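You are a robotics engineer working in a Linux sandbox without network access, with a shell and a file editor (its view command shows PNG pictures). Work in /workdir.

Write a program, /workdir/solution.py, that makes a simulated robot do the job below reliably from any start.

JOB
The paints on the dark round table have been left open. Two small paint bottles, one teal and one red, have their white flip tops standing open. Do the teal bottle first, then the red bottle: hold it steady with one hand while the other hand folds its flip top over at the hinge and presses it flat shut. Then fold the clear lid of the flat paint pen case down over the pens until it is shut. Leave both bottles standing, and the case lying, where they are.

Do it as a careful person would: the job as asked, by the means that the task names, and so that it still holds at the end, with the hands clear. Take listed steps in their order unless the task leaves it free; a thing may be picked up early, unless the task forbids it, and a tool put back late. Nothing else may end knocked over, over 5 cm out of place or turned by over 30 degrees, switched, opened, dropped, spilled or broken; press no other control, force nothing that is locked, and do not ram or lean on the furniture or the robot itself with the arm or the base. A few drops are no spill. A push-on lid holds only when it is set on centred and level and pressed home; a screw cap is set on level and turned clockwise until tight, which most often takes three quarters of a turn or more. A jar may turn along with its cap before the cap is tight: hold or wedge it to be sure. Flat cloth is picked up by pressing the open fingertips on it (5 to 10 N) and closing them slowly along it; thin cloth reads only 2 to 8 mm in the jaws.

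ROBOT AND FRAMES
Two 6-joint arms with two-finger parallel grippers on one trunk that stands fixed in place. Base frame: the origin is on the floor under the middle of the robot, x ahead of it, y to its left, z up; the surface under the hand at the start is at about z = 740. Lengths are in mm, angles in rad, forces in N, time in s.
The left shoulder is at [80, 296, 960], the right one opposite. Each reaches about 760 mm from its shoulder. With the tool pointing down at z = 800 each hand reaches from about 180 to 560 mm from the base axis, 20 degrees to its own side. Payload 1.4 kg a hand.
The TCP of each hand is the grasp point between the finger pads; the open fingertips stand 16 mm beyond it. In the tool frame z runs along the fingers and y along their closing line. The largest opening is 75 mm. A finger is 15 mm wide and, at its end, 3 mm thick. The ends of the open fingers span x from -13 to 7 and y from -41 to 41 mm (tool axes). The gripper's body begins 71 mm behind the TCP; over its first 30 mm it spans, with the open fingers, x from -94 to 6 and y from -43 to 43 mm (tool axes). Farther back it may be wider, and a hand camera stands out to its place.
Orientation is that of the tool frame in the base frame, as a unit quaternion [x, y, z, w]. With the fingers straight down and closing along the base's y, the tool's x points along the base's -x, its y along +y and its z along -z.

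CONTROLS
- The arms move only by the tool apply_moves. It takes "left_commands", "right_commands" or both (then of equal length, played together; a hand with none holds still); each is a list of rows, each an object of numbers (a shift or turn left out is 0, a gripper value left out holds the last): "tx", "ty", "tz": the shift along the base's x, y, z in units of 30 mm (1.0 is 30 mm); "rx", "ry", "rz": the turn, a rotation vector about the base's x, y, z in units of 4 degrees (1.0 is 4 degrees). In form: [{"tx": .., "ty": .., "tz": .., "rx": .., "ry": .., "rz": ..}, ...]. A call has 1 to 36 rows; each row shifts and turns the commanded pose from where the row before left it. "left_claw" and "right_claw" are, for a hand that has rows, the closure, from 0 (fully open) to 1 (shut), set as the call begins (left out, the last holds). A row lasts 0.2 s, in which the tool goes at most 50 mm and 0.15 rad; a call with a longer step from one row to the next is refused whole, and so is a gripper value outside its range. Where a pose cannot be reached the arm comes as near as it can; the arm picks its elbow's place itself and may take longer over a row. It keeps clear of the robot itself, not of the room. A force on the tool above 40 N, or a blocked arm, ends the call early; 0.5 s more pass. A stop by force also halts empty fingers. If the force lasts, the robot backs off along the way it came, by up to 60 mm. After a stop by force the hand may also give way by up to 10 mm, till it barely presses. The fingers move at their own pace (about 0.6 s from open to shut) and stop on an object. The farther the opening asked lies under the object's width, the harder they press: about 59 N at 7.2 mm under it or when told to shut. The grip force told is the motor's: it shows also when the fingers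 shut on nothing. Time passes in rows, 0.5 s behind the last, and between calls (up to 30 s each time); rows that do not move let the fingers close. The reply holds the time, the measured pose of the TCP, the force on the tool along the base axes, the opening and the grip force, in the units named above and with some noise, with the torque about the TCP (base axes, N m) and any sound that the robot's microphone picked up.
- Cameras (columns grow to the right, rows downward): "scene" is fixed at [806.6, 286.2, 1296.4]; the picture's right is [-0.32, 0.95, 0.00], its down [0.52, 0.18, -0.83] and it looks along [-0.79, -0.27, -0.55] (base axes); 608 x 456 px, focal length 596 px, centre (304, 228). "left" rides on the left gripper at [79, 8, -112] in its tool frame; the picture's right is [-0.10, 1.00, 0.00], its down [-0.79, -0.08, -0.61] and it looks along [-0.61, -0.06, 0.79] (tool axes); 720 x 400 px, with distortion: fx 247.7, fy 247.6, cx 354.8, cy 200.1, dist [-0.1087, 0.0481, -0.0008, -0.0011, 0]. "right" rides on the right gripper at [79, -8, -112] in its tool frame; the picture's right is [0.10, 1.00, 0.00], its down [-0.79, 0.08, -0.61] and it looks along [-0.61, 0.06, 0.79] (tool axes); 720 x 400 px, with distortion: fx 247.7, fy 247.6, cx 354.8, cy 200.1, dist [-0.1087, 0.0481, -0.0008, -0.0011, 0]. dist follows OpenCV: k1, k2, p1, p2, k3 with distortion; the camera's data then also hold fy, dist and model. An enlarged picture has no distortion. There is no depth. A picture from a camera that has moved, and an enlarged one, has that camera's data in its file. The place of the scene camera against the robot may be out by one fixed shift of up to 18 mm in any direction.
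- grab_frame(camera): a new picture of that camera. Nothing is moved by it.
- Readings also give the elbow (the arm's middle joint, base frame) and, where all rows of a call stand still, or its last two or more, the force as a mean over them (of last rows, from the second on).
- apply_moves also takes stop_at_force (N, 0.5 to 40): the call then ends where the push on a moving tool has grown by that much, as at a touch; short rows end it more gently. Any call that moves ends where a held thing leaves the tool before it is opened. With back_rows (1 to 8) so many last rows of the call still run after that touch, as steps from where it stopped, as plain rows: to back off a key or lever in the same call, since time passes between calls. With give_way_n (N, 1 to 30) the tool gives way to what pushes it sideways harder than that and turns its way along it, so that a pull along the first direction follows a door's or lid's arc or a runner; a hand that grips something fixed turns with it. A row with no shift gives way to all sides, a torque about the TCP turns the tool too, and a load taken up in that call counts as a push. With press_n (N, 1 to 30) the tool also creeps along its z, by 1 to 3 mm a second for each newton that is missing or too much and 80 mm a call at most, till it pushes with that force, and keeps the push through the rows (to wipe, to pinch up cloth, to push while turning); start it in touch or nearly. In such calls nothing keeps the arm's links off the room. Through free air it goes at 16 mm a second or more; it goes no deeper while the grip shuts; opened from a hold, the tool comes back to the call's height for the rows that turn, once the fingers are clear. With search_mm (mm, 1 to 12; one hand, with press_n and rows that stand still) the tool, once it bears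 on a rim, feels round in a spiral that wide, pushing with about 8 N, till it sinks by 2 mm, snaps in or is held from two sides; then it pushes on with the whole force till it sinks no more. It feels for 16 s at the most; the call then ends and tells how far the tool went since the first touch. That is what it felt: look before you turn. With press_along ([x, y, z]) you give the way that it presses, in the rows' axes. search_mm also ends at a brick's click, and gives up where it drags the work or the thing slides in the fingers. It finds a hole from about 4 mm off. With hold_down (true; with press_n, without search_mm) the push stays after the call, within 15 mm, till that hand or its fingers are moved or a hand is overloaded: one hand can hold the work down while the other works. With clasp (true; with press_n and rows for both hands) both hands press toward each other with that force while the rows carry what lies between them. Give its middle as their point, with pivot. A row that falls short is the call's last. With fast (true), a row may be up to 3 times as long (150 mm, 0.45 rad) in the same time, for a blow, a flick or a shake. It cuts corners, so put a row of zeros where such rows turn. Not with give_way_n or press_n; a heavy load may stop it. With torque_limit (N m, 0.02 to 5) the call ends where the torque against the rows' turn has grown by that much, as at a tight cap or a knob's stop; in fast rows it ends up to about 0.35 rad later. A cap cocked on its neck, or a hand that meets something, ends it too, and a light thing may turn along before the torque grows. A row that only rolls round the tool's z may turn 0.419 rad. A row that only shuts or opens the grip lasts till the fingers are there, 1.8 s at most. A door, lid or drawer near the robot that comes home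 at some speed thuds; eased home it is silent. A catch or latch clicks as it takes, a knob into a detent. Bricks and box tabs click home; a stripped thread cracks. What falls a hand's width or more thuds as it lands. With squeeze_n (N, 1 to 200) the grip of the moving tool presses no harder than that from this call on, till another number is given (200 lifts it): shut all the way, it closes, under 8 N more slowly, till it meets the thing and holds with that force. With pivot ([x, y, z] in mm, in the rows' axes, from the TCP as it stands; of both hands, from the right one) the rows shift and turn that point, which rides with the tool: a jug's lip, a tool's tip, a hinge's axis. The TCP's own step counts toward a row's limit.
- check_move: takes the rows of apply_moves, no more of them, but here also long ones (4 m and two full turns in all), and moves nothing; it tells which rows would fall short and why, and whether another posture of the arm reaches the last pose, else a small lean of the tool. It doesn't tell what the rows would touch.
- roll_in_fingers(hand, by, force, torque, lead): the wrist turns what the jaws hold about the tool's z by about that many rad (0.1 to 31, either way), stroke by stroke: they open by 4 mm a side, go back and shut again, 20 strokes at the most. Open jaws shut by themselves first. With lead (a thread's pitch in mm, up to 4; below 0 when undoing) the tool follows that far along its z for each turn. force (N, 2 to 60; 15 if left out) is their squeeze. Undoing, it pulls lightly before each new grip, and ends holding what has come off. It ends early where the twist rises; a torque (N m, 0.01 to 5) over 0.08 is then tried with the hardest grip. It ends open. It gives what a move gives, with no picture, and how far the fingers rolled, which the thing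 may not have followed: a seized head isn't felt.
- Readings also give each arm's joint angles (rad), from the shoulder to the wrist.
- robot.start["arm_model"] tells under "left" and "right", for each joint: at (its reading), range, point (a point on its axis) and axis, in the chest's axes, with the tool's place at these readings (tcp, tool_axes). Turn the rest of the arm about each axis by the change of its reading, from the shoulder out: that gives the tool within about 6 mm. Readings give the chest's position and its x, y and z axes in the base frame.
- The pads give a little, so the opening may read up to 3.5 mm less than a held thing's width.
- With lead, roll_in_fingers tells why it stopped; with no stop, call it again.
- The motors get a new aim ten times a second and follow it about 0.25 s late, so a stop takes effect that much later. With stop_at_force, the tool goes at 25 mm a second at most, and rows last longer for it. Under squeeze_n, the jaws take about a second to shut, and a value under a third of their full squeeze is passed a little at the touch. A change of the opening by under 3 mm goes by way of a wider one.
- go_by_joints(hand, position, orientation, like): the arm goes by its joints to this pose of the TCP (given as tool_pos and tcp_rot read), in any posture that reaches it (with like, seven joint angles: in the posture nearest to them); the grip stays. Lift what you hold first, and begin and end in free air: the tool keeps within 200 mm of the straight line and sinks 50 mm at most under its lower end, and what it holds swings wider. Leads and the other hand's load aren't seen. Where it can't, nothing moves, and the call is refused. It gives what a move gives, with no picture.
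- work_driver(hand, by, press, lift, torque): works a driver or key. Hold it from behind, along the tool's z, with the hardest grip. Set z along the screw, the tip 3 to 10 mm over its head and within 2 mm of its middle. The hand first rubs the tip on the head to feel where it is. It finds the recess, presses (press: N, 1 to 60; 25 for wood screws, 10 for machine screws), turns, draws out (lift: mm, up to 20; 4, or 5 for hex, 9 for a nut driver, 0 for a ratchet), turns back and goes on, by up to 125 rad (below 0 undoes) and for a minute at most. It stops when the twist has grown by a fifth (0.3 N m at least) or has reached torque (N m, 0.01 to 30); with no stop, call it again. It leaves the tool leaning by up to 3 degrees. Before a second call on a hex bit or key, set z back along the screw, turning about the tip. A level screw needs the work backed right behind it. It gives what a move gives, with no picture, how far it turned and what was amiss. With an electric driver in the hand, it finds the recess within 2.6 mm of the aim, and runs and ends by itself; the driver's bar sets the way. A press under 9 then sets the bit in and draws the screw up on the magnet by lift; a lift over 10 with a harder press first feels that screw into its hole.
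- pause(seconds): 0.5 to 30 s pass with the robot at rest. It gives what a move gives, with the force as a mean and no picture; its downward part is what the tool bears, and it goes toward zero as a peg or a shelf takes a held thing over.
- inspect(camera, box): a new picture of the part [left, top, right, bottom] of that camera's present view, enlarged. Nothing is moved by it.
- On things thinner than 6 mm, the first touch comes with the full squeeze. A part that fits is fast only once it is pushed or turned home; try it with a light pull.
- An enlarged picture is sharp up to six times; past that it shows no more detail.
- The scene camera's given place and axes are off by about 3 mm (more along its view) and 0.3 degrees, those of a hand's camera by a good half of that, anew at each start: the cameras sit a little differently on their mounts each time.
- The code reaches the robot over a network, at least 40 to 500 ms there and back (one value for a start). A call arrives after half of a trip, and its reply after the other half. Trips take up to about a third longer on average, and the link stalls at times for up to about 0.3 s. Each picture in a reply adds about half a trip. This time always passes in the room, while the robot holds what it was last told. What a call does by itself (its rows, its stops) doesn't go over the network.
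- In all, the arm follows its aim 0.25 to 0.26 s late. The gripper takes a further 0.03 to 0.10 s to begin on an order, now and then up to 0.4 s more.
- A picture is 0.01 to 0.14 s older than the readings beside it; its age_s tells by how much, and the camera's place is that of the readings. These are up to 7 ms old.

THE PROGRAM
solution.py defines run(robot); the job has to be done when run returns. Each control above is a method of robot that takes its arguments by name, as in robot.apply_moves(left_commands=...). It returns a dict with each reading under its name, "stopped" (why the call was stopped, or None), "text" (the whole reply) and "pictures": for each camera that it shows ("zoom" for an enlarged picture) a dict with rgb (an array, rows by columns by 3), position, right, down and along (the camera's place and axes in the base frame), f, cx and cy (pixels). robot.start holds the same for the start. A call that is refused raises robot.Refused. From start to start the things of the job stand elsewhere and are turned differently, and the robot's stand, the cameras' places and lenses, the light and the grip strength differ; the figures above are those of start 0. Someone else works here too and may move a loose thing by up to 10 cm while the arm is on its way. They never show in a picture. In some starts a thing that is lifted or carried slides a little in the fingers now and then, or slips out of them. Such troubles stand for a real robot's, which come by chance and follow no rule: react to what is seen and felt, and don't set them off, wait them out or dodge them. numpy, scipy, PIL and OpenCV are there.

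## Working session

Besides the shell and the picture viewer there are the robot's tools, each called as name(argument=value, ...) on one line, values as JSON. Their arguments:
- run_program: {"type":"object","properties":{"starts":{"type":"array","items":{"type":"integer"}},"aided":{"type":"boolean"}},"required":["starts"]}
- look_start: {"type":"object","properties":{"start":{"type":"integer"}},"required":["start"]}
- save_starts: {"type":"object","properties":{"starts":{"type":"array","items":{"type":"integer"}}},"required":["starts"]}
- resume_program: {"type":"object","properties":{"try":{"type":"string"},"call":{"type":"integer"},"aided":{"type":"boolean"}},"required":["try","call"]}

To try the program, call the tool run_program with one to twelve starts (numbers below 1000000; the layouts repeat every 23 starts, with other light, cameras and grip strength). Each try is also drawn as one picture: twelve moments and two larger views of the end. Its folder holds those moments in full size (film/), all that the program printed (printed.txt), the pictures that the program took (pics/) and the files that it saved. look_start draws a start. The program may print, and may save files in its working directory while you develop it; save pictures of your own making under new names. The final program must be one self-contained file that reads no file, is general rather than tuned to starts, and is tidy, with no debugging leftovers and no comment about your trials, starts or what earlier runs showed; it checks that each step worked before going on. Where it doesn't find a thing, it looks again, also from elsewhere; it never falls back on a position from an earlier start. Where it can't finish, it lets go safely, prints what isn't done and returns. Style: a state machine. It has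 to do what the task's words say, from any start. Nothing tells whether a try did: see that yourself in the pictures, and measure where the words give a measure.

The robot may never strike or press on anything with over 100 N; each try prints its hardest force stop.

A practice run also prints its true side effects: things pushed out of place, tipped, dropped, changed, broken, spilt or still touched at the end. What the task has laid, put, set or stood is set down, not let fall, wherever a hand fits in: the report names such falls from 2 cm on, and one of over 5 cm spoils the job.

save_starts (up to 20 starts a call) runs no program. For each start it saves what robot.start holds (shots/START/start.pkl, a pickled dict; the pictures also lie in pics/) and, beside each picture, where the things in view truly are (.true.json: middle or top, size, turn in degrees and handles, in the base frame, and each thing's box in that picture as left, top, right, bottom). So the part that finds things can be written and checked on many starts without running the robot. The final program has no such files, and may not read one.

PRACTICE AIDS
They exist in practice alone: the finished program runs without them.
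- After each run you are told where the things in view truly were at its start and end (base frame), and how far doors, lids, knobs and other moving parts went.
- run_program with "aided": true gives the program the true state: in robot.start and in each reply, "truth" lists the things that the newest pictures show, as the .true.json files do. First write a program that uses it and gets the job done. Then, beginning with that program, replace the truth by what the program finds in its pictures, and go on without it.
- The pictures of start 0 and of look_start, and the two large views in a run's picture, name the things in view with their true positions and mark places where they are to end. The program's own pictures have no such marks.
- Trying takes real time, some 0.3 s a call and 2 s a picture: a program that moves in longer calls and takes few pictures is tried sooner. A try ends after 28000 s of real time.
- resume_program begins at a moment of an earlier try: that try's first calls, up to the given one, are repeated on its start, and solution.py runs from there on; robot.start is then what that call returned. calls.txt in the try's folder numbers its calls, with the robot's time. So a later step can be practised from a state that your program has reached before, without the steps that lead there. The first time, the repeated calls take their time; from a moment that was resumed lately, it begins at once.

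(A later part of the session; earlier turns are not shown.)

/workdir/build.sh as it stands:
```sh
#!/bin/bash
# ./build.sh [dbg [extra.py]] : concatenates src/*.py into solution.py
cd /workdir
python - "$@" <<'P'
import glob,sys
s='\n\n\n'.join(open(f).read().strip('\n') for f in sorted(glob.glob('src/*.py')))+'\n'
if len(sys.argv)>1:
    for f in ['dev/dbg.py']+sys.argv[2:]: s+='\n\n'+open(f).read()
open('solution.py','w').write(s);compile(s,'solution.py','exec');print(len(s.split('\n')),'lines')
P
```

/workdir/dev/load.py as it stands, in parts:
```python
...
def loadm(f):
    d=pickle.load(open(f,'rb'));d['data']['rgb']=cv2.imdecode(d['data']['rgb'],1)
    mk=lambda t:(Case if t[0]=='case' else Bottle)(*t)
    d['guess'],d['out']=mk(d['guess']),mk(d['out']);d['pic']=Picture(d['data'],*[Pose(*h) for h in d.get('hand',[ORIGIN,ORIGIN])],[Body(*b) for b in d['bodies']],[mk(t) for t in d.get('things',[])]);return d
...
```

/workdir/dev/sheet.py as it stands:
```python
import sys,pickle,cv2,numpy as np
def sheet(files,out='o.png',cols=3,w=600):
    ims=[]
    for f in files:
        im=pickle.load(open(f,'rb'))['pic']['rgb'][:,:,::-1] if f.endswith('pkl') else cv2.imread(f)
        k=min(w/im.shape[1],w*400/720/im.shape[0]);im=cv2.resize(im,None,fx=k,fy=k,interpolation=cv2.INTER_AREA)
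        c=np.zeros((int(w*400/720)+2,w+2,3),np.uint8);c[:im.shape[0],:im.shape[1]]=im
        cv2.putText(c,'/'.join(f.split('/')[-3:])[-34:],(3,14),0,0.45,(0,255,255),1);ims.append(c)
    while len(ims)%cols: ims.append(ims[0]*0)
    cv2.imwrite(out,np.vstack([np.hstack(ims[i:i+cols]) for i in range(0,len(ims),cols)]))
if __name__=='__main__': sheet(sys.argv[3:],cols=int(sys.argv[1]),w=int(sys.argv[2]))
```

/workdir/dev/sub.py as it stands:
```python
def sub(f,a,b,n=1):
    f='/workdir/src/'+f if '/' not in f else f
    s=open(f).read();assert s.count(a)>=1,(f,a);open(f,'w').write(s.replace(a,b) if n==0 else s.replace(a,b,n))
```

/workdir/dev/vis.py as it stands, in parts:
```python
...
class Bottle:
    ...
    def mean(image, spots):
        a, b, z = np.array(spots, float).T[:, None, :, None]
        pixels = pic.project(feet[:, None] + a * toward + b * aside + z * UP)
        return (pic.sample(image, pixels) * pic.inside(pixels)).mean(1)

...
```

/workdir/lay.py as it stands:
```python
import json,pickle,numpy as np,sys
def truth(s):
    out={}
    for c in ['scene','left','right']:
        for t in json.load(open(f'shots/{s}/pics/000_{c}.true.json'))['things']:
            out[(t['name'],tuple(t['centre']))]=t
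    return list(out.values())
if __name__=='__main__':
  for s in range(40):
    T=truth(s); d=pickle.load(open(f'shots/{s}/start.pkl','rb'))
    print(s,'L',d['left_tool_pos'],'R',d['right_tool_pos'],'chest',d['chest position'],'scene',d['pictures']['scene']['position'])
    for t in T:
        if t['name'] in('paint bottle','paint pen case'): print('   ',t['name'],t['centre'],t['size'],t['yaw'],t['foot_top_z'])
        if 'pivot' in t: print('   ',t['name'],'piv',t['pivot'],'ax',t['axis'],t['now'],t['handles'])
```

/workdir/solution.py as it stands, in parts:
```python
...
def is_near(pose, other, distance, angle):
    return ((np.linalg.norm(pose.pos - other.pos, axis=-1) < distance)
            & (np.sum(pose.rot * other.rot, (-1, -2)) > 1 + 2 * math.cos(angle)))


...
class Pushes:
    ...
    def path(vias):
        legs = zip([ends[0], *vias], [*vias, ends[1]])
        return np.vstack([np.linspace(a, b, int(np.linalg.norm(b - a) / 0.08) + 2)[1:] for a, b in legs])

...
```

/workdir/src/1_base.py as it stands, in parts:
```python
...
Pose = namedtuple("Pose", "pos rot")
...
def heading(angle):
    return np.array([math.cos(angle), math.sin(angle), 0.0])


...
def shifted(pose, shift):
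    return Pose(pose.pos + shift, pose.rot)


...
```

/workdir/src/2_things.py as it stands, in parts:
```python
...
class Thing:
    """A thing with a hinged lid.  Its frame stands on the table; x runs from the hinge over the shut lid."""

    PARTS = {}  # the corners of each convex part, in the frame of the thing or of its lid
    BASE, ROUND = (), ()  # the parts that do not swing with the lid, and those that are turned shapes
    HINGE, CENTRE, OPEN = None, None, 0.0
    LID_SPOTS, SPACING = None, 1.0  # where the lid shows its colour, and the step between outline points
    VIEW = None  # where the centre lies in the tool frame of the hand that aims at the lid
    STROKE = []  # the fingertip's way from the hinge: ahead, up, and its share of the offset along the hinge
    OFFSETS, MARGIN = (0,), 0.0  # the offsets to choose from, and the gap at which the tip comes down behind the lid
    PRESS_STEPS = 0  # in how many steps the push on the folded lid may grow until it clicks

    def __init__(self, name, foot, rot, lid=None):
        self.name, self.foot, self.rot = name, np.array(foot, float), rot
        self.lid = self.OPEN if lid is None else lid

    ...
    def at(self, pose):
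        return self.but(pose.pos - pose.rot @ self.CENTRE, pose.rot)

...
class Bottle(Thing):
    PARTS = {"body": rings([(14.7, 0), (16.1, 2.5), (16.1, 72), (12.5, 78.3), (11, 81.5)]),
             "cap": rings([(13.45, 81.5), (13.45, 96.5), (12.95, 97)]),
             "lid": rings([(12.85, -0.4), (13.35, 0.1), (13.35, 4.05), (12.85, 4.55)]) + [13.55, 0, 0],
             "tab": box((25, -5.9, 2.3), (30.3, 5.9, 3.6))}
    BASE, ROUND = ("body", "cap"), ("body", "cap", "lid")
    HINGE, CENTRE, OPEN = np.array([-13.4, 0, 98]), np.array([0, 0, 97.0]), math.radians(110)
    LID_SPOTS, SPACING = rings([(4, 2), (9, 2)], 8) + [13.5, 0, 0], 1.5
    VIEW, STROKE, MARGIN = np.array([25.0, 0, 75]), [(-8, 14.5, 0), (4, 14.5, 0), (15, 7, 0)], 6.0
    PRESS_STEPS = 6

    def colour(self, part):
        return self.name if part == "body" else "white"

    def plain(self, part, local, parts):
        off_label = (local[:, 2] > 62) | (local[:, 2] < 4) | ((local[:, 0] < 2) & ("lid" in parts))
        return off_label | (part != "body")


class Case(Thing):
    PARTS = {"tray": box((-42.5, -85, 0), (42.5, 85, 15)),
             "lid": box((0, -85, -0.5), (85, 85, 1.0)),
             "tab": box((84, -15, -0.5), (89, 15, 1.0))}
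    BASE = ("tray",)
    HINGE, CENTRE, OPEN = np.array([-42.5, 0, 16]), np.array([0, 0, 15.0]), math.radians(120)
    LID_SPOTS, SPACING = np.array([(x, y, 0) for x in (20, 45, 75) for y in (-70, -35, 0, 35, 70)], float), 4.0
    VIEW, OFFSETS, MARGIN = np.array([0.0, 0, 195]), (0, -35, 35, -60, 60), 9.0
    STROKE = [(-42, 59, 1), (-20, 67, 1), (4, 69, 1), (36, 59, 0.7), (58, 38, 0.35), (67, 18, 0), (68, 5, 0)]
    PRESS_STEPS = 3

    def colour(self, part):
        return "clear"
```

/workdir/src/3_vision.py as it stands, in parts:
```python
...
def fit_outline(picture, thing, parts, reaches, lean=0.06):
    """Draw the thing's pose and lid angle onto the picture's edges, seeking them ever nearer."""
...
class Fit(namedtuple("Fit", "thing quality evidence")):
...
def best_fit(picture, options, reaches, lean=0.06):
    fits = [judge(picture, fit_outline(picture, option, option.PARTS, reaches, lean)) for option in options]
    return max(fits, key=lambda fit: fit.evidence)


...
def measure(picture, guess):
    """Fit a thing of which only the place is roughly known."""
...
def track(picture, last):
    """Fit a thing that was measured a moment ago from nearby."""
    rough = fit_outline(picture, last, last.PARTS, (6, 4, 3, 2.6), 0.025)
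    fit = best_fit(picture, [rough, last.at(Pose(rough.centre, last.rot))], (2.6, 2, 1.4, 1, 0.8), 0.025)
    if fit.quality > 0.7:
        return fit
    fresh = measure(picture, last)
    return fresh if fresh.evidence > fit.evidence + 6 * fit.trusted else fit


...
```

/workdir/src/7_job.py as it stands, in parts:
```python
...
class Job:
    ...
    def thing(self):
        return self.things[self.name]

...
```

```bash
cd /workdir; ./build.sh; grep -E "^[A-Z]|^    m[0-9]|hold|push" runs/021_start127/dbg.txt | sed -n "/^REACH \['red'\]/,/^AIM \['case'\]/p" | cut -c1-150 | grep -B5 TROUBLE | head -50; echo; grep -E "^[A-Z]|^    m[0-9]|hold|push" runs/021_start135/dbg.txt | cut -c1-150 | grep -B6 "TROUBLE the pen case's lid is no"; grep -h " NO " runs/021_start*/dbg.txt | cut -c1-140
```

```text
1271 lines
    m028 track right ok q0.94 e66 red c[358.3 -39.7 835.6] lean[ 0.1 -0.2] yaw 17.8 lid 110.3 moved 1.3
    m029 track right ok q0.91 e57 red c[356.6 -40.4 835.4] lean[0.5 0. ] yaw 18.1 lid 110.2 moved 1.5
AIM ['red'] real 623s cpu 21s 
    m030 track left NO q0.45 e-8 red c[368.1 -52.7 851.3] lean[0.5 0. ] yaw 4.3 lid 110.4 moved 23.4
  push left DN f34 tilt50 cost 23
RECOVER ['red'] real 644s cpu 22s TROUBLE the red bottle's flip top is no longer where it was seen
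--
    m037 track right ok q0.92 e65 red c[357.3 -39.9 835.8] lean[ 0.1 -0.2] yaw 17.6 lid 110.2 moved 1.3
    m038 track right ok q0.91 e58 red c[355.7 -40.3 836. ] lean[0.5 0. ] yaw 17.8 lid 110.3 moved 1.3
AIM ['red'] real 775s cpu 26s 
    m039 track left NO q0.45 e-7 red c[368.6 -51.6 849.3] lean[0.7 0. ] yaw -24.7 lid 110.7 moved 21.9
  push left UP f24 tilt49 cost 28
RECOVER ['red'] real 796s cpu 27s TROUBLE the red bottle's flip top is no longer where it was seen
--
CHECK ['red'] real 1054s cpu 35s 
    m052 read_lid left ok q0.73 e42 red c[369.6 -40.8 838.7] lean[ 0.2 -0.1] yaw 11.3 lid -0.5 moved 1.7
FOLD ['red'] real 1057s cpu 36s 
CHECK ['red'] real 1113s cpu 36s 
    m053 read_lid left ok q0.71 e40 red c[369.6 -40.4 838.8] lean[ 0.2 -0.2] yaw 13.8 lid -0.7 moved 0.6
RECOVER ['red'] real 1117s cpu 37s TROUBLE the red bottle's flip top did not stay shut
--
    m062 track right ok q0.92 e58 red c[354.9 -40.9 836.7] lean[-0.2 -0.1] yaw 18.2 lid -1.8 moved 1.8
    m063 track right ok q0.89 e48 red c[353.7 -41.  836.3] lean[-0.4  0.1] yaw 17.1 lid -3.2 moved 1.2
AIM ['red'] real 1262s cpu 43s 
    m064 track left NO q0.48 e6 red c[378.4 -45.9 847.8] lean[0.8 0.3] yaw 11.2 lid -3.6 moved 27.9
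  push left DN f-146 tilt46 cost 21
RECOVER ['red'] real 1280s cpu 44s TROUBLE the red bottle's flip top is no longer where it was seen

    m053 track right ok q0.82 e59 case c[298.8  93.8 752.6] lean[-0.4  0.1] yaw 100.6 lid 106.8 moved 2.1
    m054 track right ok q0.82 e55 teal c[394.5 206.2 835.8] lean[0.4 0.1] yaw -85.1 lid 1.4 moved 2.9
    m055 track right ok q0.80 e73 red c[354.6 -63.7 839.1] lean[ 0.7 -0. ] yaw -19.0 lid -3.2 moved 1.6
  push right DN f-165 tilt12 cost 9
FOLD ['case'] real 1079s cpu 65s 
    m056 track right ok q0.82 e57 case c[290.7 110.1 755. ] lean[0.5 0.8] yaw 100.8 lid 121.6 moved 18.4
RECOVER ['case'] real 1089s cpu 66s TROUBLE the pen case's lid is no longer where it was seen
    m037 track left NO q0.00 e0 red c[ 314.4 -130.5  841. ] lean[ 0. -0.] yaw -64.6 lid -2.4 moved 0.0
    m039 measure left NO q0.06 e-41 red c[189.7  94.  848.5] lean[ 3.9 -4.7] yaw -73.2 lid 6.0 moved 20.8
    m040 measure left NO q0.17 e-33 red c[406.4 -49.4 840.2] lean[-0.2 -1.1] yaw -55.3 lid 48.1 moved 30.1
    m002 measure left NO q0.26 e-37 red c[410.9 -80.9 841.7] lean[-1.8 -2.2] yaw -59.5 lid 108.7 moved 7.0
    m003 measure left NO q0.13 e-48 red c[ 694.9 -223.1  819.8] lean[-2.9  4.1] yaw -61.2 lid 110.5 moved 57.7
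    m030 track left NO q0.45 e-8 red c[368.1 -52.7 851.3] lean[0.5 0. ] yaw 4.3 lid 110.4 moved 23.4
    m039 track left NO q0.45 e-7 red c[368.6 -51.6 849.3] lean[0.7 0. ] yaw -24.7 lid 110.7 moved 21.9
    m041 track left NO q0.43 e-6 red c[397.1 -63.6 836.3] lean[0.5 1.1] yaw -1.9 lid 110.8 moved 47.8
    m043 measure left NO q0.33 e-24 red c[284.2 100.6 846.5] lean[-0.7  0.2] yaw -34.9 lid 110.3 moved 15.9
    m044 measure left NO q0.43 e-8 red c[407.3 -73.  827.5] lean[1.2 0.6] yaw 14.0 lid 110.8 moved 27.4
    m056 measure left NO q0.04 e-47 red c[ 656.  -269.9  836.2] lean[-1.2  0.1] yaw 10.0 lid -0.6 moved 18.8
    m057 measure left NO q0.09 e-38 red c[213.3  25.5 835.8] lean[ 1.5 -1.5] yaw 6.5 lid -0.9 moved 10.6
    m064 track left NO q0.48 e6 red c[378.4 -45.9 847.8] lean[0.8 0.3] yaw 11.2 lid -3.6 moved 27.9
    m021 track right NO q0.38 e17 teal c[393.2 213.9 838.9] lean[-0.2 -0.1] yaw -82.1 lid 5.8 moved 5.4
```

```bash
cd /workdir; cat dev/ms.py | head -40; python dev/ms.py 3 520 runs/021_start127/m030.pkl runs/021_start127/m039.pkl runs/021_start127/m064.pkl runs/021_start135/m053.pkl runs/021_start135/m056.pkl runs/021_start127/m051.pkl 2>/dev/null; grep -E "^    m0(0[1-9]|1[0-9]|2[0-7]|3[1-4]|5[01])|cal " runs/021_start127/dbg.txt | grep -A1 -E "red" | cut -c1-140 | head -50
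```

```text
# python dev/ms.py cols w [-r] files : sheet of saved measurements (-r recomputes)
exec(open('/workdir/dev/load.py').read())
A=sys.argv[3:];re_=A[0]=='-r';A=A[re_:];L=[]
for i,f in enumerate(A):
    d=loadm(f);b,q=globals()[d['kind'].replace('track_lid','read_lid')](d['pic'],d['guess'])[:2] if re_ else (d['out'],d['q'])
    im=drawm(d,[b]);cv2.putText(im,f'{d["kind"]} {d["cam"]} {b.name} q{q:.2f} lid{math.degrees(b.lid):.0f}',(5,im.shape[0]-10),0,0.8,(0,255,255),2)
    p='/tmp/ms/'+f.split('/')[-2]+'_'+f.split('/')[-1][:-4]+'.png';os.makedirs('/tmp/ms',exist_ok=True);cv2.imwrite(p,im);L.append(p)
    if re_: print(f,f'{d["q"]:.2f}->{q:.2f}',desc(b))
sheet(L,cols=int(sys.argv[1]),w=int(sys.argv[2]))
    m002 measure left NO q0.26 e-37 red c[410.9 -80.9 841.7] lean[-1.8 -2.2] yaw -59.5 lid 108.7 moved 7.0
    m003 measure left NO q0.13 e-48 red c[ 694.9 -223.1  819.8] lean[-2.9  4.1] yaw -61.2 lid 110.5 moved 57.7
    m004 measure left ok q0.90 e120 case c[309.   66.6 749.5] lean[0.4 1.2] yaw 99.6 lid 121.0 moved 6.7
--
    m006 measure right ok q0.57 e63 red c[379.4 -18.9 861.2] lean[-6.1 -2.1] yaw 32.1 lid 110.1 moved 40.3
    m007 measure right ok q0.83 e54 case c[344.5 102.4 758.3] lean[-0.5 -6.6] yaw 102.8 lid 115.0 moved 14.4
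--
    m016 track left ok q0.78 e40 red c[366.1 -44.5 836.5] lean[ 0.3 -0.4] yaw 15.7 lid 110.2 moved 6.4
      cal left [ 0.  -0.1 -0.  -1.1 -0.1 -2.1] [[366.7, -44.6, 837.0]]
--
    m025 track right ok q0.93 e68 red c[360.7 -39.7 836.2] lean[-0.2 -0.3] yaw 17.9 lid 109.9 moved 7.8
      cal right [ 0.   2.1 -0.   5.  -1.9  0.1] [[360.6, -39.8, 836.3]]
--
    m027 track right ok q0.92 e64 red c[359.7 -39.7 836.1] lean[-0.  -0.4] yaw 17.7 lid 110.0 moved 0.9
      cal right [ 0.1  2.1  0.   5.1 -2.   0.1] [[359.5, -39.8, 836.2]]
--
    m032 track left ok q0.89 e50 red c[367.  -44.4 837.5] lean[ 0.3 -0.3] yaw 15.5 lid 110.2 moved 11.9
      cal left [ 0.  -0.1  0.  -1.1 -0.2 -2. ] [[367.3, -44.4, 837.5]]
--
    m034 track right ok q0.92 e67 red c[360.  -39.7 837.1] lean[ 0.  -0.3] yaw 17.5 lid 109.9 moved 8.7
      cal right [ 0.1  2.3  0.2  4.7 -1.9  0.1] [[359.9, -39.7, 837.0]]
--
    m050 track right ok q0.95 e64 red c[358.6 -41.1 835.5] lean[ 0.  -0.9] yaw 17.1 lid 109.6 moved 1.3
      cal right [ 0.1  1.5  0.5  5.1 -1.9  0.1] [[358.1, -41.2, 835.6]]
    m051 track left ok q0.79 e37 red c[368.  -41.7 838.8] lean[-0.  -0.1] yaw 14.0 lid 110.6 moved 10.5
      cal left [ 0.  -0.1 -0.  -0.9 -0.2 -2.1] [[368.3, -41.8, 838.5]]
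```

View /workdir/o.png

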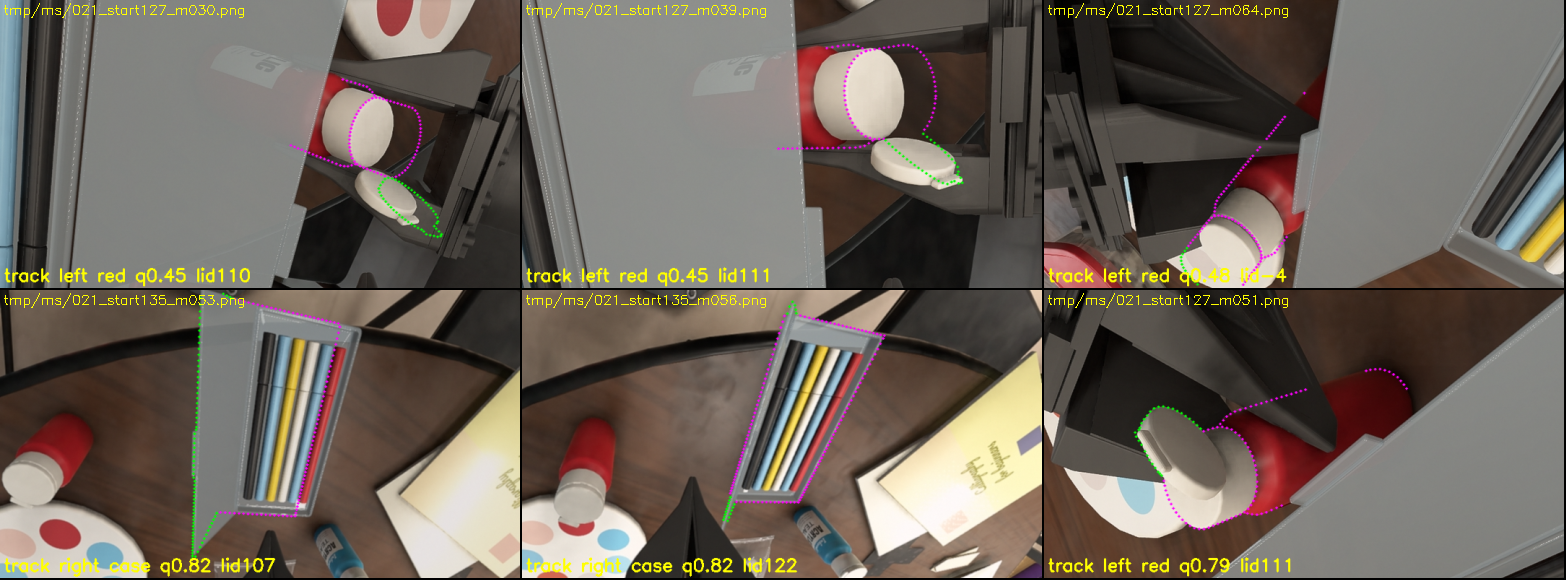

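```bash
cd /workdir; nproc; cat dev/load.py | head -30; ls runs/*/m*.pkl | cut -d/ -f2 | cut -d_ -f1 | uniq -c; cat > dev/r3.py <<'P'
# compares track with restarts from shifted guesses, on all saved measurements
import os;os.environ['OMP_NUM_THREADS']=os.environ['OPENBLAS_NUM_THREADS']='1'
exec(open('/workdir/dev/load.py').read())
import glob,multiprocessing as mp,time,pickle
cv2.setNumThreads(1)
def one(f):
    try: d=loadm(f)
    except Exception as e: return None
    if d['kind']!='track': return None
    p,last=d['pic'],d['guess']
    rough=fit_outline(p,last,last.PARTS,(6,4,3,2.6),0.025)
    fit=best_fit(p,[rough,last.at(Pose(rough.centre,last.rot))],(2.6,2,1.4,1,0.8),0.025)
    t=time.process_time();fresh=measure(p,last);t1=time.process_time()
    around=[last.at(shifted(last.pose,12*p.rot@heading(a))) for a in np.radians(np.arange(0,360,60))]
    ms=best_fit(p,around,(4,3,2.6,2,1.4,1,0.8),0.025);t2=time.process_time()
    g=lambda x:(x.quality,x.evidence,x.thing.centre,x.thing.lid,x.thing.rot,x.trusted)
    return f,last.name,g(fit),g(fresh),g(ms),t1-t,t2-t1,last.centre
if __name__=='__main__':
    fs=sorted(f for r in ('012','013','014','016','021') for f in glob.glob(f'/workdir/runs/{r}_*/m*.pkl'))
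    with mp.Pool() as P: R=[r for r in P.map(one,fs,4) if r]
    pickle.dump(R,open('/tmp/r3.pkl','wb'));print(len(R))
P
timeout 570 python dev/r3.py 2>/dev/null
```

```text
2
import glob,pickle,time,sys,os,json
sys.path.insert(0,'/workdir');sys.path.insert(0,'/workdir/dev')
for _f in sorted(glob.glob('/workdir/src/*.py')): exec(compile(open(_f).read(),_f,'exec'))
from sheet import sheet
from lay import truth
def draw(data,things):
    pic=Picture(data);im=np.array(data['rgb']).copy()
    for b in things:
      for part,local,normal in outline(pic,b,b.PARTS):
        for u in pic.project(b.place(part,local)): cv2.circle(im,(int(u[0]*8),int(u[1]*8)),8,(0,255,0) if part not in b.BASE else (255,255,0),-1,cv2.LINE_AA,3)
    return im[:,:,::-1]
def yaw(b): return math.degrees(math.atan2(b.rot[1,0],b.rot[0,0]))
def desc(b): return f'{b.name} c{b.centre.round(1)} lean{np.degrees(b.rot[:2,2]).round(1)} yaw {yaw(b):.1f} lid {math.degrees(b.lid):.1f}'
def true_things(T):
    B=[];out={}
    for t in T:
        if t['name']=='paint bottle flip top' and t['pivot'][0]<600:
            a=math.atan2(t['axis'][0],-t['axis'][1]);B.append((np.array(t['pivot'])+13.4*heading(a)-98*UP,turn(a*UP),math.radians(t['now'])))
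        if t['name']=='paint pen case': out['case']=Case('case',[*t['centre'][:2],740],turn(math.radians(t['yaw']-90)*UP))
    B.sort(key=lambda b:-b[0][0])
    for n,b in zip(('teal','red'),B): out[n]=Bottle(n,*b)
    return out
def loadm(f):
    d=pickle.load(open(f,'rb'));d['data']['rgb']=cv2.imdecode(d['data']['rgb'],1)
    mk=lambda t:(Case if t[0]=='case' else Bottle)(*t)
    d['guess'],d['out']=mk(d['guess']),mk(d['out']);d['pic']=Picture(d['data'],*[Pose(*h) for h in d.get('hand',[ORIGIN,ORIGIN])],[Body(*b) for b in d['bodies']],[mk(t) for t in d.get('things',[])]);return d
def drawm(d,things):
    pic=d['pic'];im=np.array(d['data']['rgb']).copy()
    for b in things:
      for part,local,normal in outline(pic,b,b.PARTS):
     53 009
    104 010
    206 011
    226 012
    275 013
    282 014
     28 016
    222 021
616
```

```bash
cd /workdir; md5sum solution.py; wc -l solution.py; ls -la /tmp/r3.pkl; cat > dev/r3s.py <<'P'
import pickle,numpy as np
R=pickle.load(open('/tmp/r3.pkl','rb'))
print(len(R),'time measure %.2f restarts %.2f'%(np.mean([r[5] for r in R]),np.mean([r[6] for r in R])))
for nm in ('case','bottle'):
    q=np.array([r[2][0] for r in R if (r[1]=='case')==(nm=='case')]);print(nm,len(q),np.percentile(q,[1,5,25,50,75]).round(2))
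for f,name,fit,fresh,ms,_,_,g in R:
    for tag,alt in (('meas',fresh),('ms',ms)):
        d=np.linalg.norm(alt[2]-fit[2])
        if alt[5] and alt[1]>fit[1]+6*fit[5] and (d>3 or not fit[5]):
            print(f[14:],name,tag,'fit q%.2f e%.0f'%fit[:2],'alt q%.2f e%.0f'%alt[:2],'apart %.1f'%d,'from guess %.1f %.1f'%(np.linalg.norm(fit[2]-g),np.linalg.norm(alt[2]-g)),'lid %.0f %.0f'%(np.degrees(fit[3]),np.degrees(alt[3])))
P
python dev/r3s.py 2>&1 | head -70
```

```text
e8fee46275fd440fabf8a4110008c483  solution.py
1270 solution.py
-rw-r--r-- 1 agent agent 518674 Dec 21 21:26 /tmp/r3.pkl
616 time measure 0.72 restarts 0.56
case 154 [0.34 0.74 0.83 0.89 0.94]
bottle 462 [0.06 0.28 0.84 0.88 0.92]
012_start75/m025.pkl teal meas fit q0.19 e-31 alt q0.89 e65 apart 21.8 from guess 9.9 14.6 lid -0 1
012_start75/m025.pkl teal ms fit q0.19 e-31 alt q0.89 e64 apart 21.7 from guess 9.9 14.5 lid -0 1
012_start89/m007.pkl teal meas fit q0.28 e-36 alt q0.83 e51 apart 17.8 from guess 11.4 15.8 lid 107 110
012_start89/m007.pkl teal ms fit q0.28 e-36 alt q0.83 e52 apart 17.8 from guess 11.4 15.8 lid 107 110
013_start100/m007.pkl teal meas fit q0.02 e-61 alt q0.86 e63 apart 28.1 from guess 13.4 18.1 lid 110 109
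013_start100/m007.pkl teal ms fit q0.02 e-61 alt q0.86 e63 apart 28.1 from guess 13.4 18.2 lid 110 109
013_start112/m007.pkl teal meas fit q0.34 e-25 alt q0.83 e51 apart 9.4 from guess 10.4 15.4 lid 108 110
013_start112/m007.pkl teal ms fit q0.34 e-25 alt q0.83 e51 apart 9.4 from guess 10.4 15.4 lid 108 110
013_start112/m012.pkl teal meas fit q0.30 e-24 alt q0.78 e36 apart 30.0 from guess 12.5 17.5 lid 110 109
013_start112/m012.pkl teal ms fit q0.30 e-24 alt q0.78 e36 apart 30.0 from guess 12.5 17.5 lid 110 109
013_start112/m024.pkl teal meas fit q0.08 e-41 alt q0.81 e54 apart 25.3 from guess 7.1 24.9 lid -0 -0
013_start112/m024.pkl teal ms fit q0.08 e-41 alt q0.77 e47 apart 25.3 from guess 7.1 24.7 lid -0 -1
013_start93/m009.pkl teal meas fit q0.16 e-55 alt q0.89 e61 apart 15.7 from guess 10.1 16.2 lid 110 110
013_start93/m009.pkl teal ms fit q0.16 e-55 alt q0.89 e62 apart 15.7 from guess 10.1 16.2 lid 110 110
014_start105/m007.pkl teal meas fit q0.03 e-63 alt q0.89 e65 apart 25.4 from guess 9.9 21.6 lid 110 109
014_start105/m007.pkl teal ms fit q0.03 e-63 alt q0.89 e65 apart 25.5 from guess 9.9 21.7 lid 110 109
014_start105/m054.pkl case meas fit q0.84 e63 alt q0.97 e86 apart 18.1 from guess 15.0 5.7 lid 108 122
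014_start105/m054.pkl case ms fit q0.84 e63 alt q0.97 e86 apart 18.0 from guess 15.0 5.7 lid 108 121
014_start105/m056.pkl case meas fit q0.40 e30 alt q0.79 e47 apart 27.5 from guess 23.3 11.6 lid 109 116
014_start105/m056.pkl case ms fit q0.40 e30 alt q0.68 e39 apart 1.2 from guess 23.3 24.6 lid 109 112
014_start110/m033.pkl red meas fit q0.91 e81 alt q0.92 e91 apart 3.5 from guess 4.0 3.7 lid -1 132
014_start113/m016.pkl red meas fit q0.20 e-52 alt q0.90 e62 apart 48.4 from guess 4.6 52.2 lid 110 110
014_start114/m033.pkl teal meas fit q0.44 e62 alt q0.45 e62 apart 0.7 from guess 3.3 4.0 lid 1 3
014_start114/m055.pkl case meas fit q0.83 e60 alt q0.95 e80 apart 17.7 from guess 7.1 19.7 lid 104 121
014_start114/m055.pkl case ms fit q0.83 e60 alt q0.95 e81 apart 17.5 from guess 7.1 19.5 lid 104 121
014_start114/m056.pkl teal meas fit q0.22 e-32 alt q0.90 e66 apart 11.4 from guess 8.5 10.7 lid 2 5
014_start114/m056.pkl teal ms fit q0.22 e-32 alt q0.90 e65 apart 10.3 from guess 8.5 10.9 lid 2 1
016_start119/m014.pkl teal meas fit q0.03 e-42 alt q0.91 e50 apart 12.5 from guess 4.9 11.4 lid 108 111
016_start119/m014.pkl teal ms fit q0.03 e-42 alt q0.91 e49 apart 12.5 from guess 4.9 11.4 lid 108 111
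021_start119/m014.pkl teal meas fit q0.04 e-41 alt q0.92 e50 apart 12.1 from guess 4.7 11.7 lid 109 111
021_start119/m014.pkl teal ms fit q0.04 e-41 alt q0.91 e50 apart 12.1 from guess 4.7 11.7 lid 109 111
021_start119/m037.pkl red ms fit q0.01 e-9 alt q0.85 e35 apart 15.6 from guess 12.7 21.5 lid -2 -1
021_start119/m058.pkl red ms fit q0.92 e83 alt q0.91 e99 apart 3.0 from guess 2.8 4.0 lid -1 -2
021_start127/m012.pkl teal meas fit q0.20 e-47 alt q0.91 e64 apart 19.9 from guess 7.1 15.4 lid 109 110
021_start127/m012.pkl teal ms fit q0.20 e-47 alt q0.90 e63 apart 20.0 from guess 7.1 15.4 lid 109 110
021_start127/m017.pkl case meas fit q0.34 e-44 alt q0.92 e106 apart 34.2 from guess 29.8 31.0 lid 116 122
021_start127/m022.pkl teal meas fit q0.08 e-47 alt q0.85 e54 apart 24.7 from guess 8.9 16.1 lid -1 -2
021_start127/m022.pkl teal ms fit q0.08 e-47 alt q0.85 e54 apart 24.7 from guess 8.9 16.2 lid -1 -2
021_start127/m030.pkl red ms fit q0.11 e-41 alt q0.92 e57 apart 8.5 from guess 8.1 14.7 lid 105 110
021_start127/m039.pkl red ms fit q0.10 e-44 alt q0.92 e60 apart 10.9 from guess 4.1 14.5 lid 111 110
021_start127/m041.pkl red ms fit q0.27 e-21 alt q0.68 e21 apart 30.0 from guess 19.8 15.8 lid 111 113
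021_start127/m073.pkl red meas fit q0.44 e4 alt q0.83 e43 apart 15.2 from guess 9.3 13.5 lid -4 -1
021_start127/m073.pkl red ms fit q0.44 e4 alt q0.83 e43 apart 15.2 from guess 9.3 13.5 lid -4 -1
021_start135/m007.pkl teal meas fit q0.23 e-25 alt q0.75 e48 apart 7.0 from guess 13.6 15.6 lid 110 109
021_start135/m007.pkl teal ms fit q0.23 e-25 alt q0.75 e48 apart 7.6 from guess 13.6 15.4 lid 110 108
021_start135/m019.pkl teal meas fit q0.72 e48 alt q0.74 e60 apart 5.5 from guess 2.9 3.6 lid 1 5
021_start135/m019.pkl teal ms fit q0.72 e48 alt q0.73 e57 apart 6.7 from guess 2.9 4.7 lid 1 2
021_start135/m032.pkl red meas fit q0.25 e-33 alt q0.86 e64 apart 38.3 from guess 31.2 13.0 lid 109 110
021_start135/m032.pkl red ms fit q0.25 e-33 alt q0.86 e64 apart 38.2 from guess 31.2 13.0 lid 109 110
021_start135/m050.pkl case meas fit q0.84 e62 alt q0.97 e86 apart 18.4 from guess 10.8 10.1 lid 107 122
021_start135/m050.pkl case ms fit q0.84 e62 alt q0.97 e86 apart 18.2 from guess 10.8 9.9 lid 107 121
021_start135/m051.pkl teal meas fit q0.07 e-44 alt q0.83 e57 apart 27.2 from guess 8.8 20.4 lid -0 1
021_start135/m051.pkl teal ms fit q0.07 e-44 alt q0.83 e57 apart 27.1 from guess 8.8 20.5 lid -0 1
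021_start135/m053.pkl case meas fit q0.82 e59 alt q0.97 e84 apart 19.1 from guess 2.1 18.3 lid 107 122
021_start135/m056.pkl case meas fit q0.34 e-2 alt q0.82 e57 apart 22.4 from guess 7.2 18.4 lid 106 122
```

```bash
cd /workdir; python - <<'P'
import sys; sys.path.insert(0,'dev')
from sub import sub
sub('2_things.py','''    VIEW = None  #''','''    GOOD_FIT = 1.0  # the quality from which on a fit of its outline is not doubted
    VIEW = None  #''')
sub('2_things.py','''    PRESS_STEPS = 6
''','''    GOOD_FIT, PRESS_STEPS = 0.7, 6
''')
sub('2_things.py','''    PRESS_STEPS = 3
''','''    GOOD_FIT, PRESS_STEPS = 0.88, 3
''')
sub('3_vision.py','''    """Fit a thing that was measured a moment ago from nearby."""
''','''    """Fit a thing that was measured a moment ago from nearby; after a doubtful fit, begin afresh and from all sides."""
''')
sub('3_vision.py','''    if fit.quality > 0.7:
        return fit
    fresh = measure(picture, last)
''','''    if fit.quality > last.GOOD_FIT:
        return fit
    around = [last.at(shifted(last.pose, 12 * picture.rot @ heading(angle))) for angle in np.arange(6) * np.pi / 3]
    rivals = measure(picture, last), best_fit(picture, around, (4, 3, 2.6, 2, 1.4, 1, 0.8), 0.025)
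    fresh = max(rivals, key=lambda rival: rival.evidence)
''')
P
./build.sh; awk 'length>120 {print FILENAME": "FNR": "length}' solution.py
cat > dev/r4.py <<'P'
# recomputes saved track/read_lid measurements with the present code and lists the differences
import os;os.environ['OMP_NUM_THREADS']=os.environ['OPENBLAS_NUM_THREADS']='1'
exec(open('/workdir/dev/load.py').read())
import glob,multiprocessing as mp
cv2.setNumThreads(1)
def one(f):
    d=loadm(f);k=d['kind'].replace('track_lid','read_lid')
    if k=='measure': return None
    n=globals()[k](d['pic'],d['guess']);o=Fit(d['out'],d['q'],d['e'])
    far=np.linalg.norm(n.thing.centre-o.thing.centre)
    if n.trusted!=o.trusted or (n.trusted and (far>2.5 or abs(n.thing.lid-o.thing.lid)>0.1 or not is_near(n.thing.pose,o.thing.pose,99,0.1))):
        return f'{f[14:]} {k} {n.thing.name} {d["state"]} old {o.trusted} q{o.quality:.2f} e{o.evidence:.0f} lid {math.degrees(o.thing.lid):.0f} new {n.trusted} q{n.quality:.2f} e{n.evidence:.0f} lid {math.degrees(n.thing.lid):.0f} apart {far:.1f}'
    return ''
if __name__=='__main__':
    fs=sorted(f for r in ('013','014','016','021') for f in glob.glob(f'/workdir/runs/{r}_*/m*.pkl'))
    with mp.Pool() as P: R=[r for r in P.map(one,fs,4) if r is not None]
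    print(len(R),'compared');print('\n'.join(filter(None,R)))
P
timeout 560 python dev/r4.py 2>/dev/null
```

```text
1274 lines
653 compared
014_start103/m019.pkl read_lid teal survey old True q0.92 e74 lid 128 new True q0.91 e71 lid -0 apart 7.9
014_start105/m021.pkl read_lid teal survey old True q0.92 e75 lid 128 new True q0.91 e73 lid 0 apart 7.2
014_start105/m054.pkl track case aim old True q0.84 e63 lid 108 new True q0.97 e86 lid 121 apart 18.0
014_start114/m055.pkl track case aim old True q0.83 e60 lid 104 new True q0.95 e81 lid 121 apart 17.5
021_start119/m037.pkl track red survey old False q0.00 e0 lid -2 new True q0.85 e35 lid -1 apart 21.5
021_start127/m030.pkl track red aim old False q0.45 e-8 lid 110 new True q0.92 e57 lid 110 apart 11.9
021_start127/m039.pkl track red aim old False q0.45 e-7 lid 111 new True q0.92 e60 lid 110 apart 10.7
021_start127/m041.pkl track red survey old False q0.43 e-6 lid 111 new True q0.68 e21 lid 113 apart 34.8
021_start135/m050.pkl track case aim old True q0.84 e62 lid 107 new True q0.97 e86 lid 122 apart 18.4
021_start135/m053.pkl track case aim old True q0.82 e59 lid 107 new True q0.97 e84 lid 122 apart 19.1
```

```bash
cd /workdir; python dev/ms.py 3 440 -r runs/021_start127/m030.pkl runs/021_start127/m041.pkl runs/021_start119/m037.pkl runs/021_start135/m053.pkl runs/014_start114/m055.pkl runs/021_start127/m064.pkl 2>/dev/null
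```

```text
runs/021_start127/m030.pkl 0.45->0.92 red c[367.5 -48.  840.4] lean[0.2 0.4] yaw 15.3 lid 109.9
runs/021_start127/m041.pkl 0.43->0.68 red c[370.3 -41.8 840.7] lean[-0.6 -0.4] yaw 27.3 lid 113.1
runs/021_start119/m037.pkl 0.00->0.85 red c[ 318.5 -110.   836.1] lean[-0.4  0.1] yaw -66.8 lid -1.1
runs/021_start135/m053.pkl 0.82->0.97 case c[295.3 112.6 753.9] lean[0.4 1. ] yaw 100.7 lid 121.5
runs/014_start114/m055.pkl 0.83->0.95 case c[301.9  17.2 755.1] lean[ 0.2 -0. ] yaw 98.8 lid 120.6
runs/021_start127/m064.pkl 0.48->0.37 red c[367.6 -42.6 839.5] lean[-0.6 -0.2] yaw 13.0 lid -1.5
```

View /workdir/o.png

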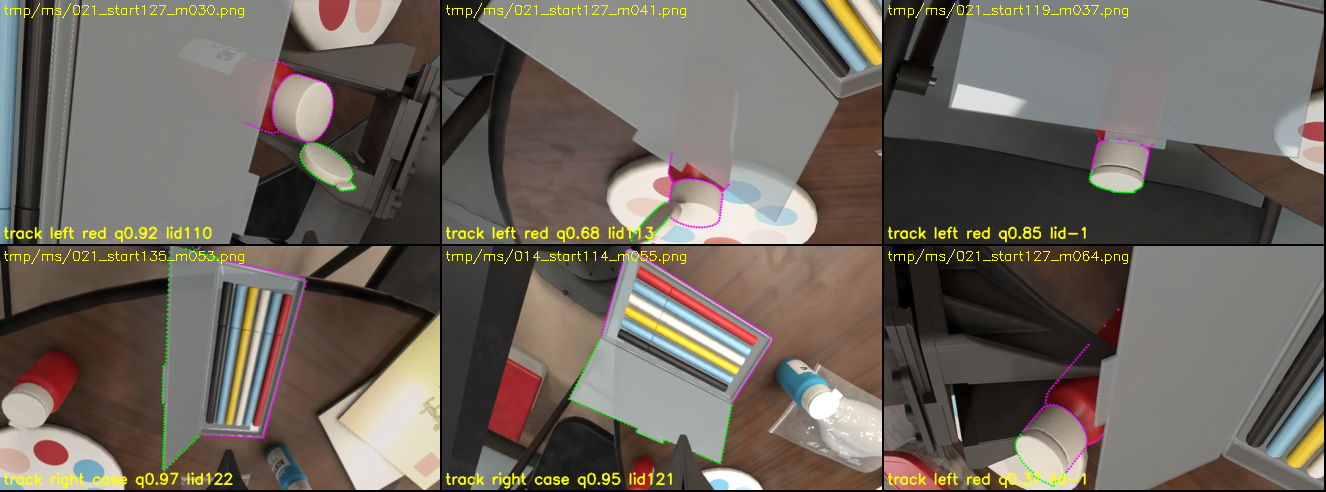

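```bash
cd /workdir; ./build.sh; python -c "import solution"; md5sum solution.py; cp solution.py old/solution_final2.py; grep -n -i -E 'debug|trial|start [0-9]|open\(|pickle|imwrite|truth' solution.py
```

```text
1274 lines
398f592271eb7e20c9ac55b257eed7d9  solution.py
```

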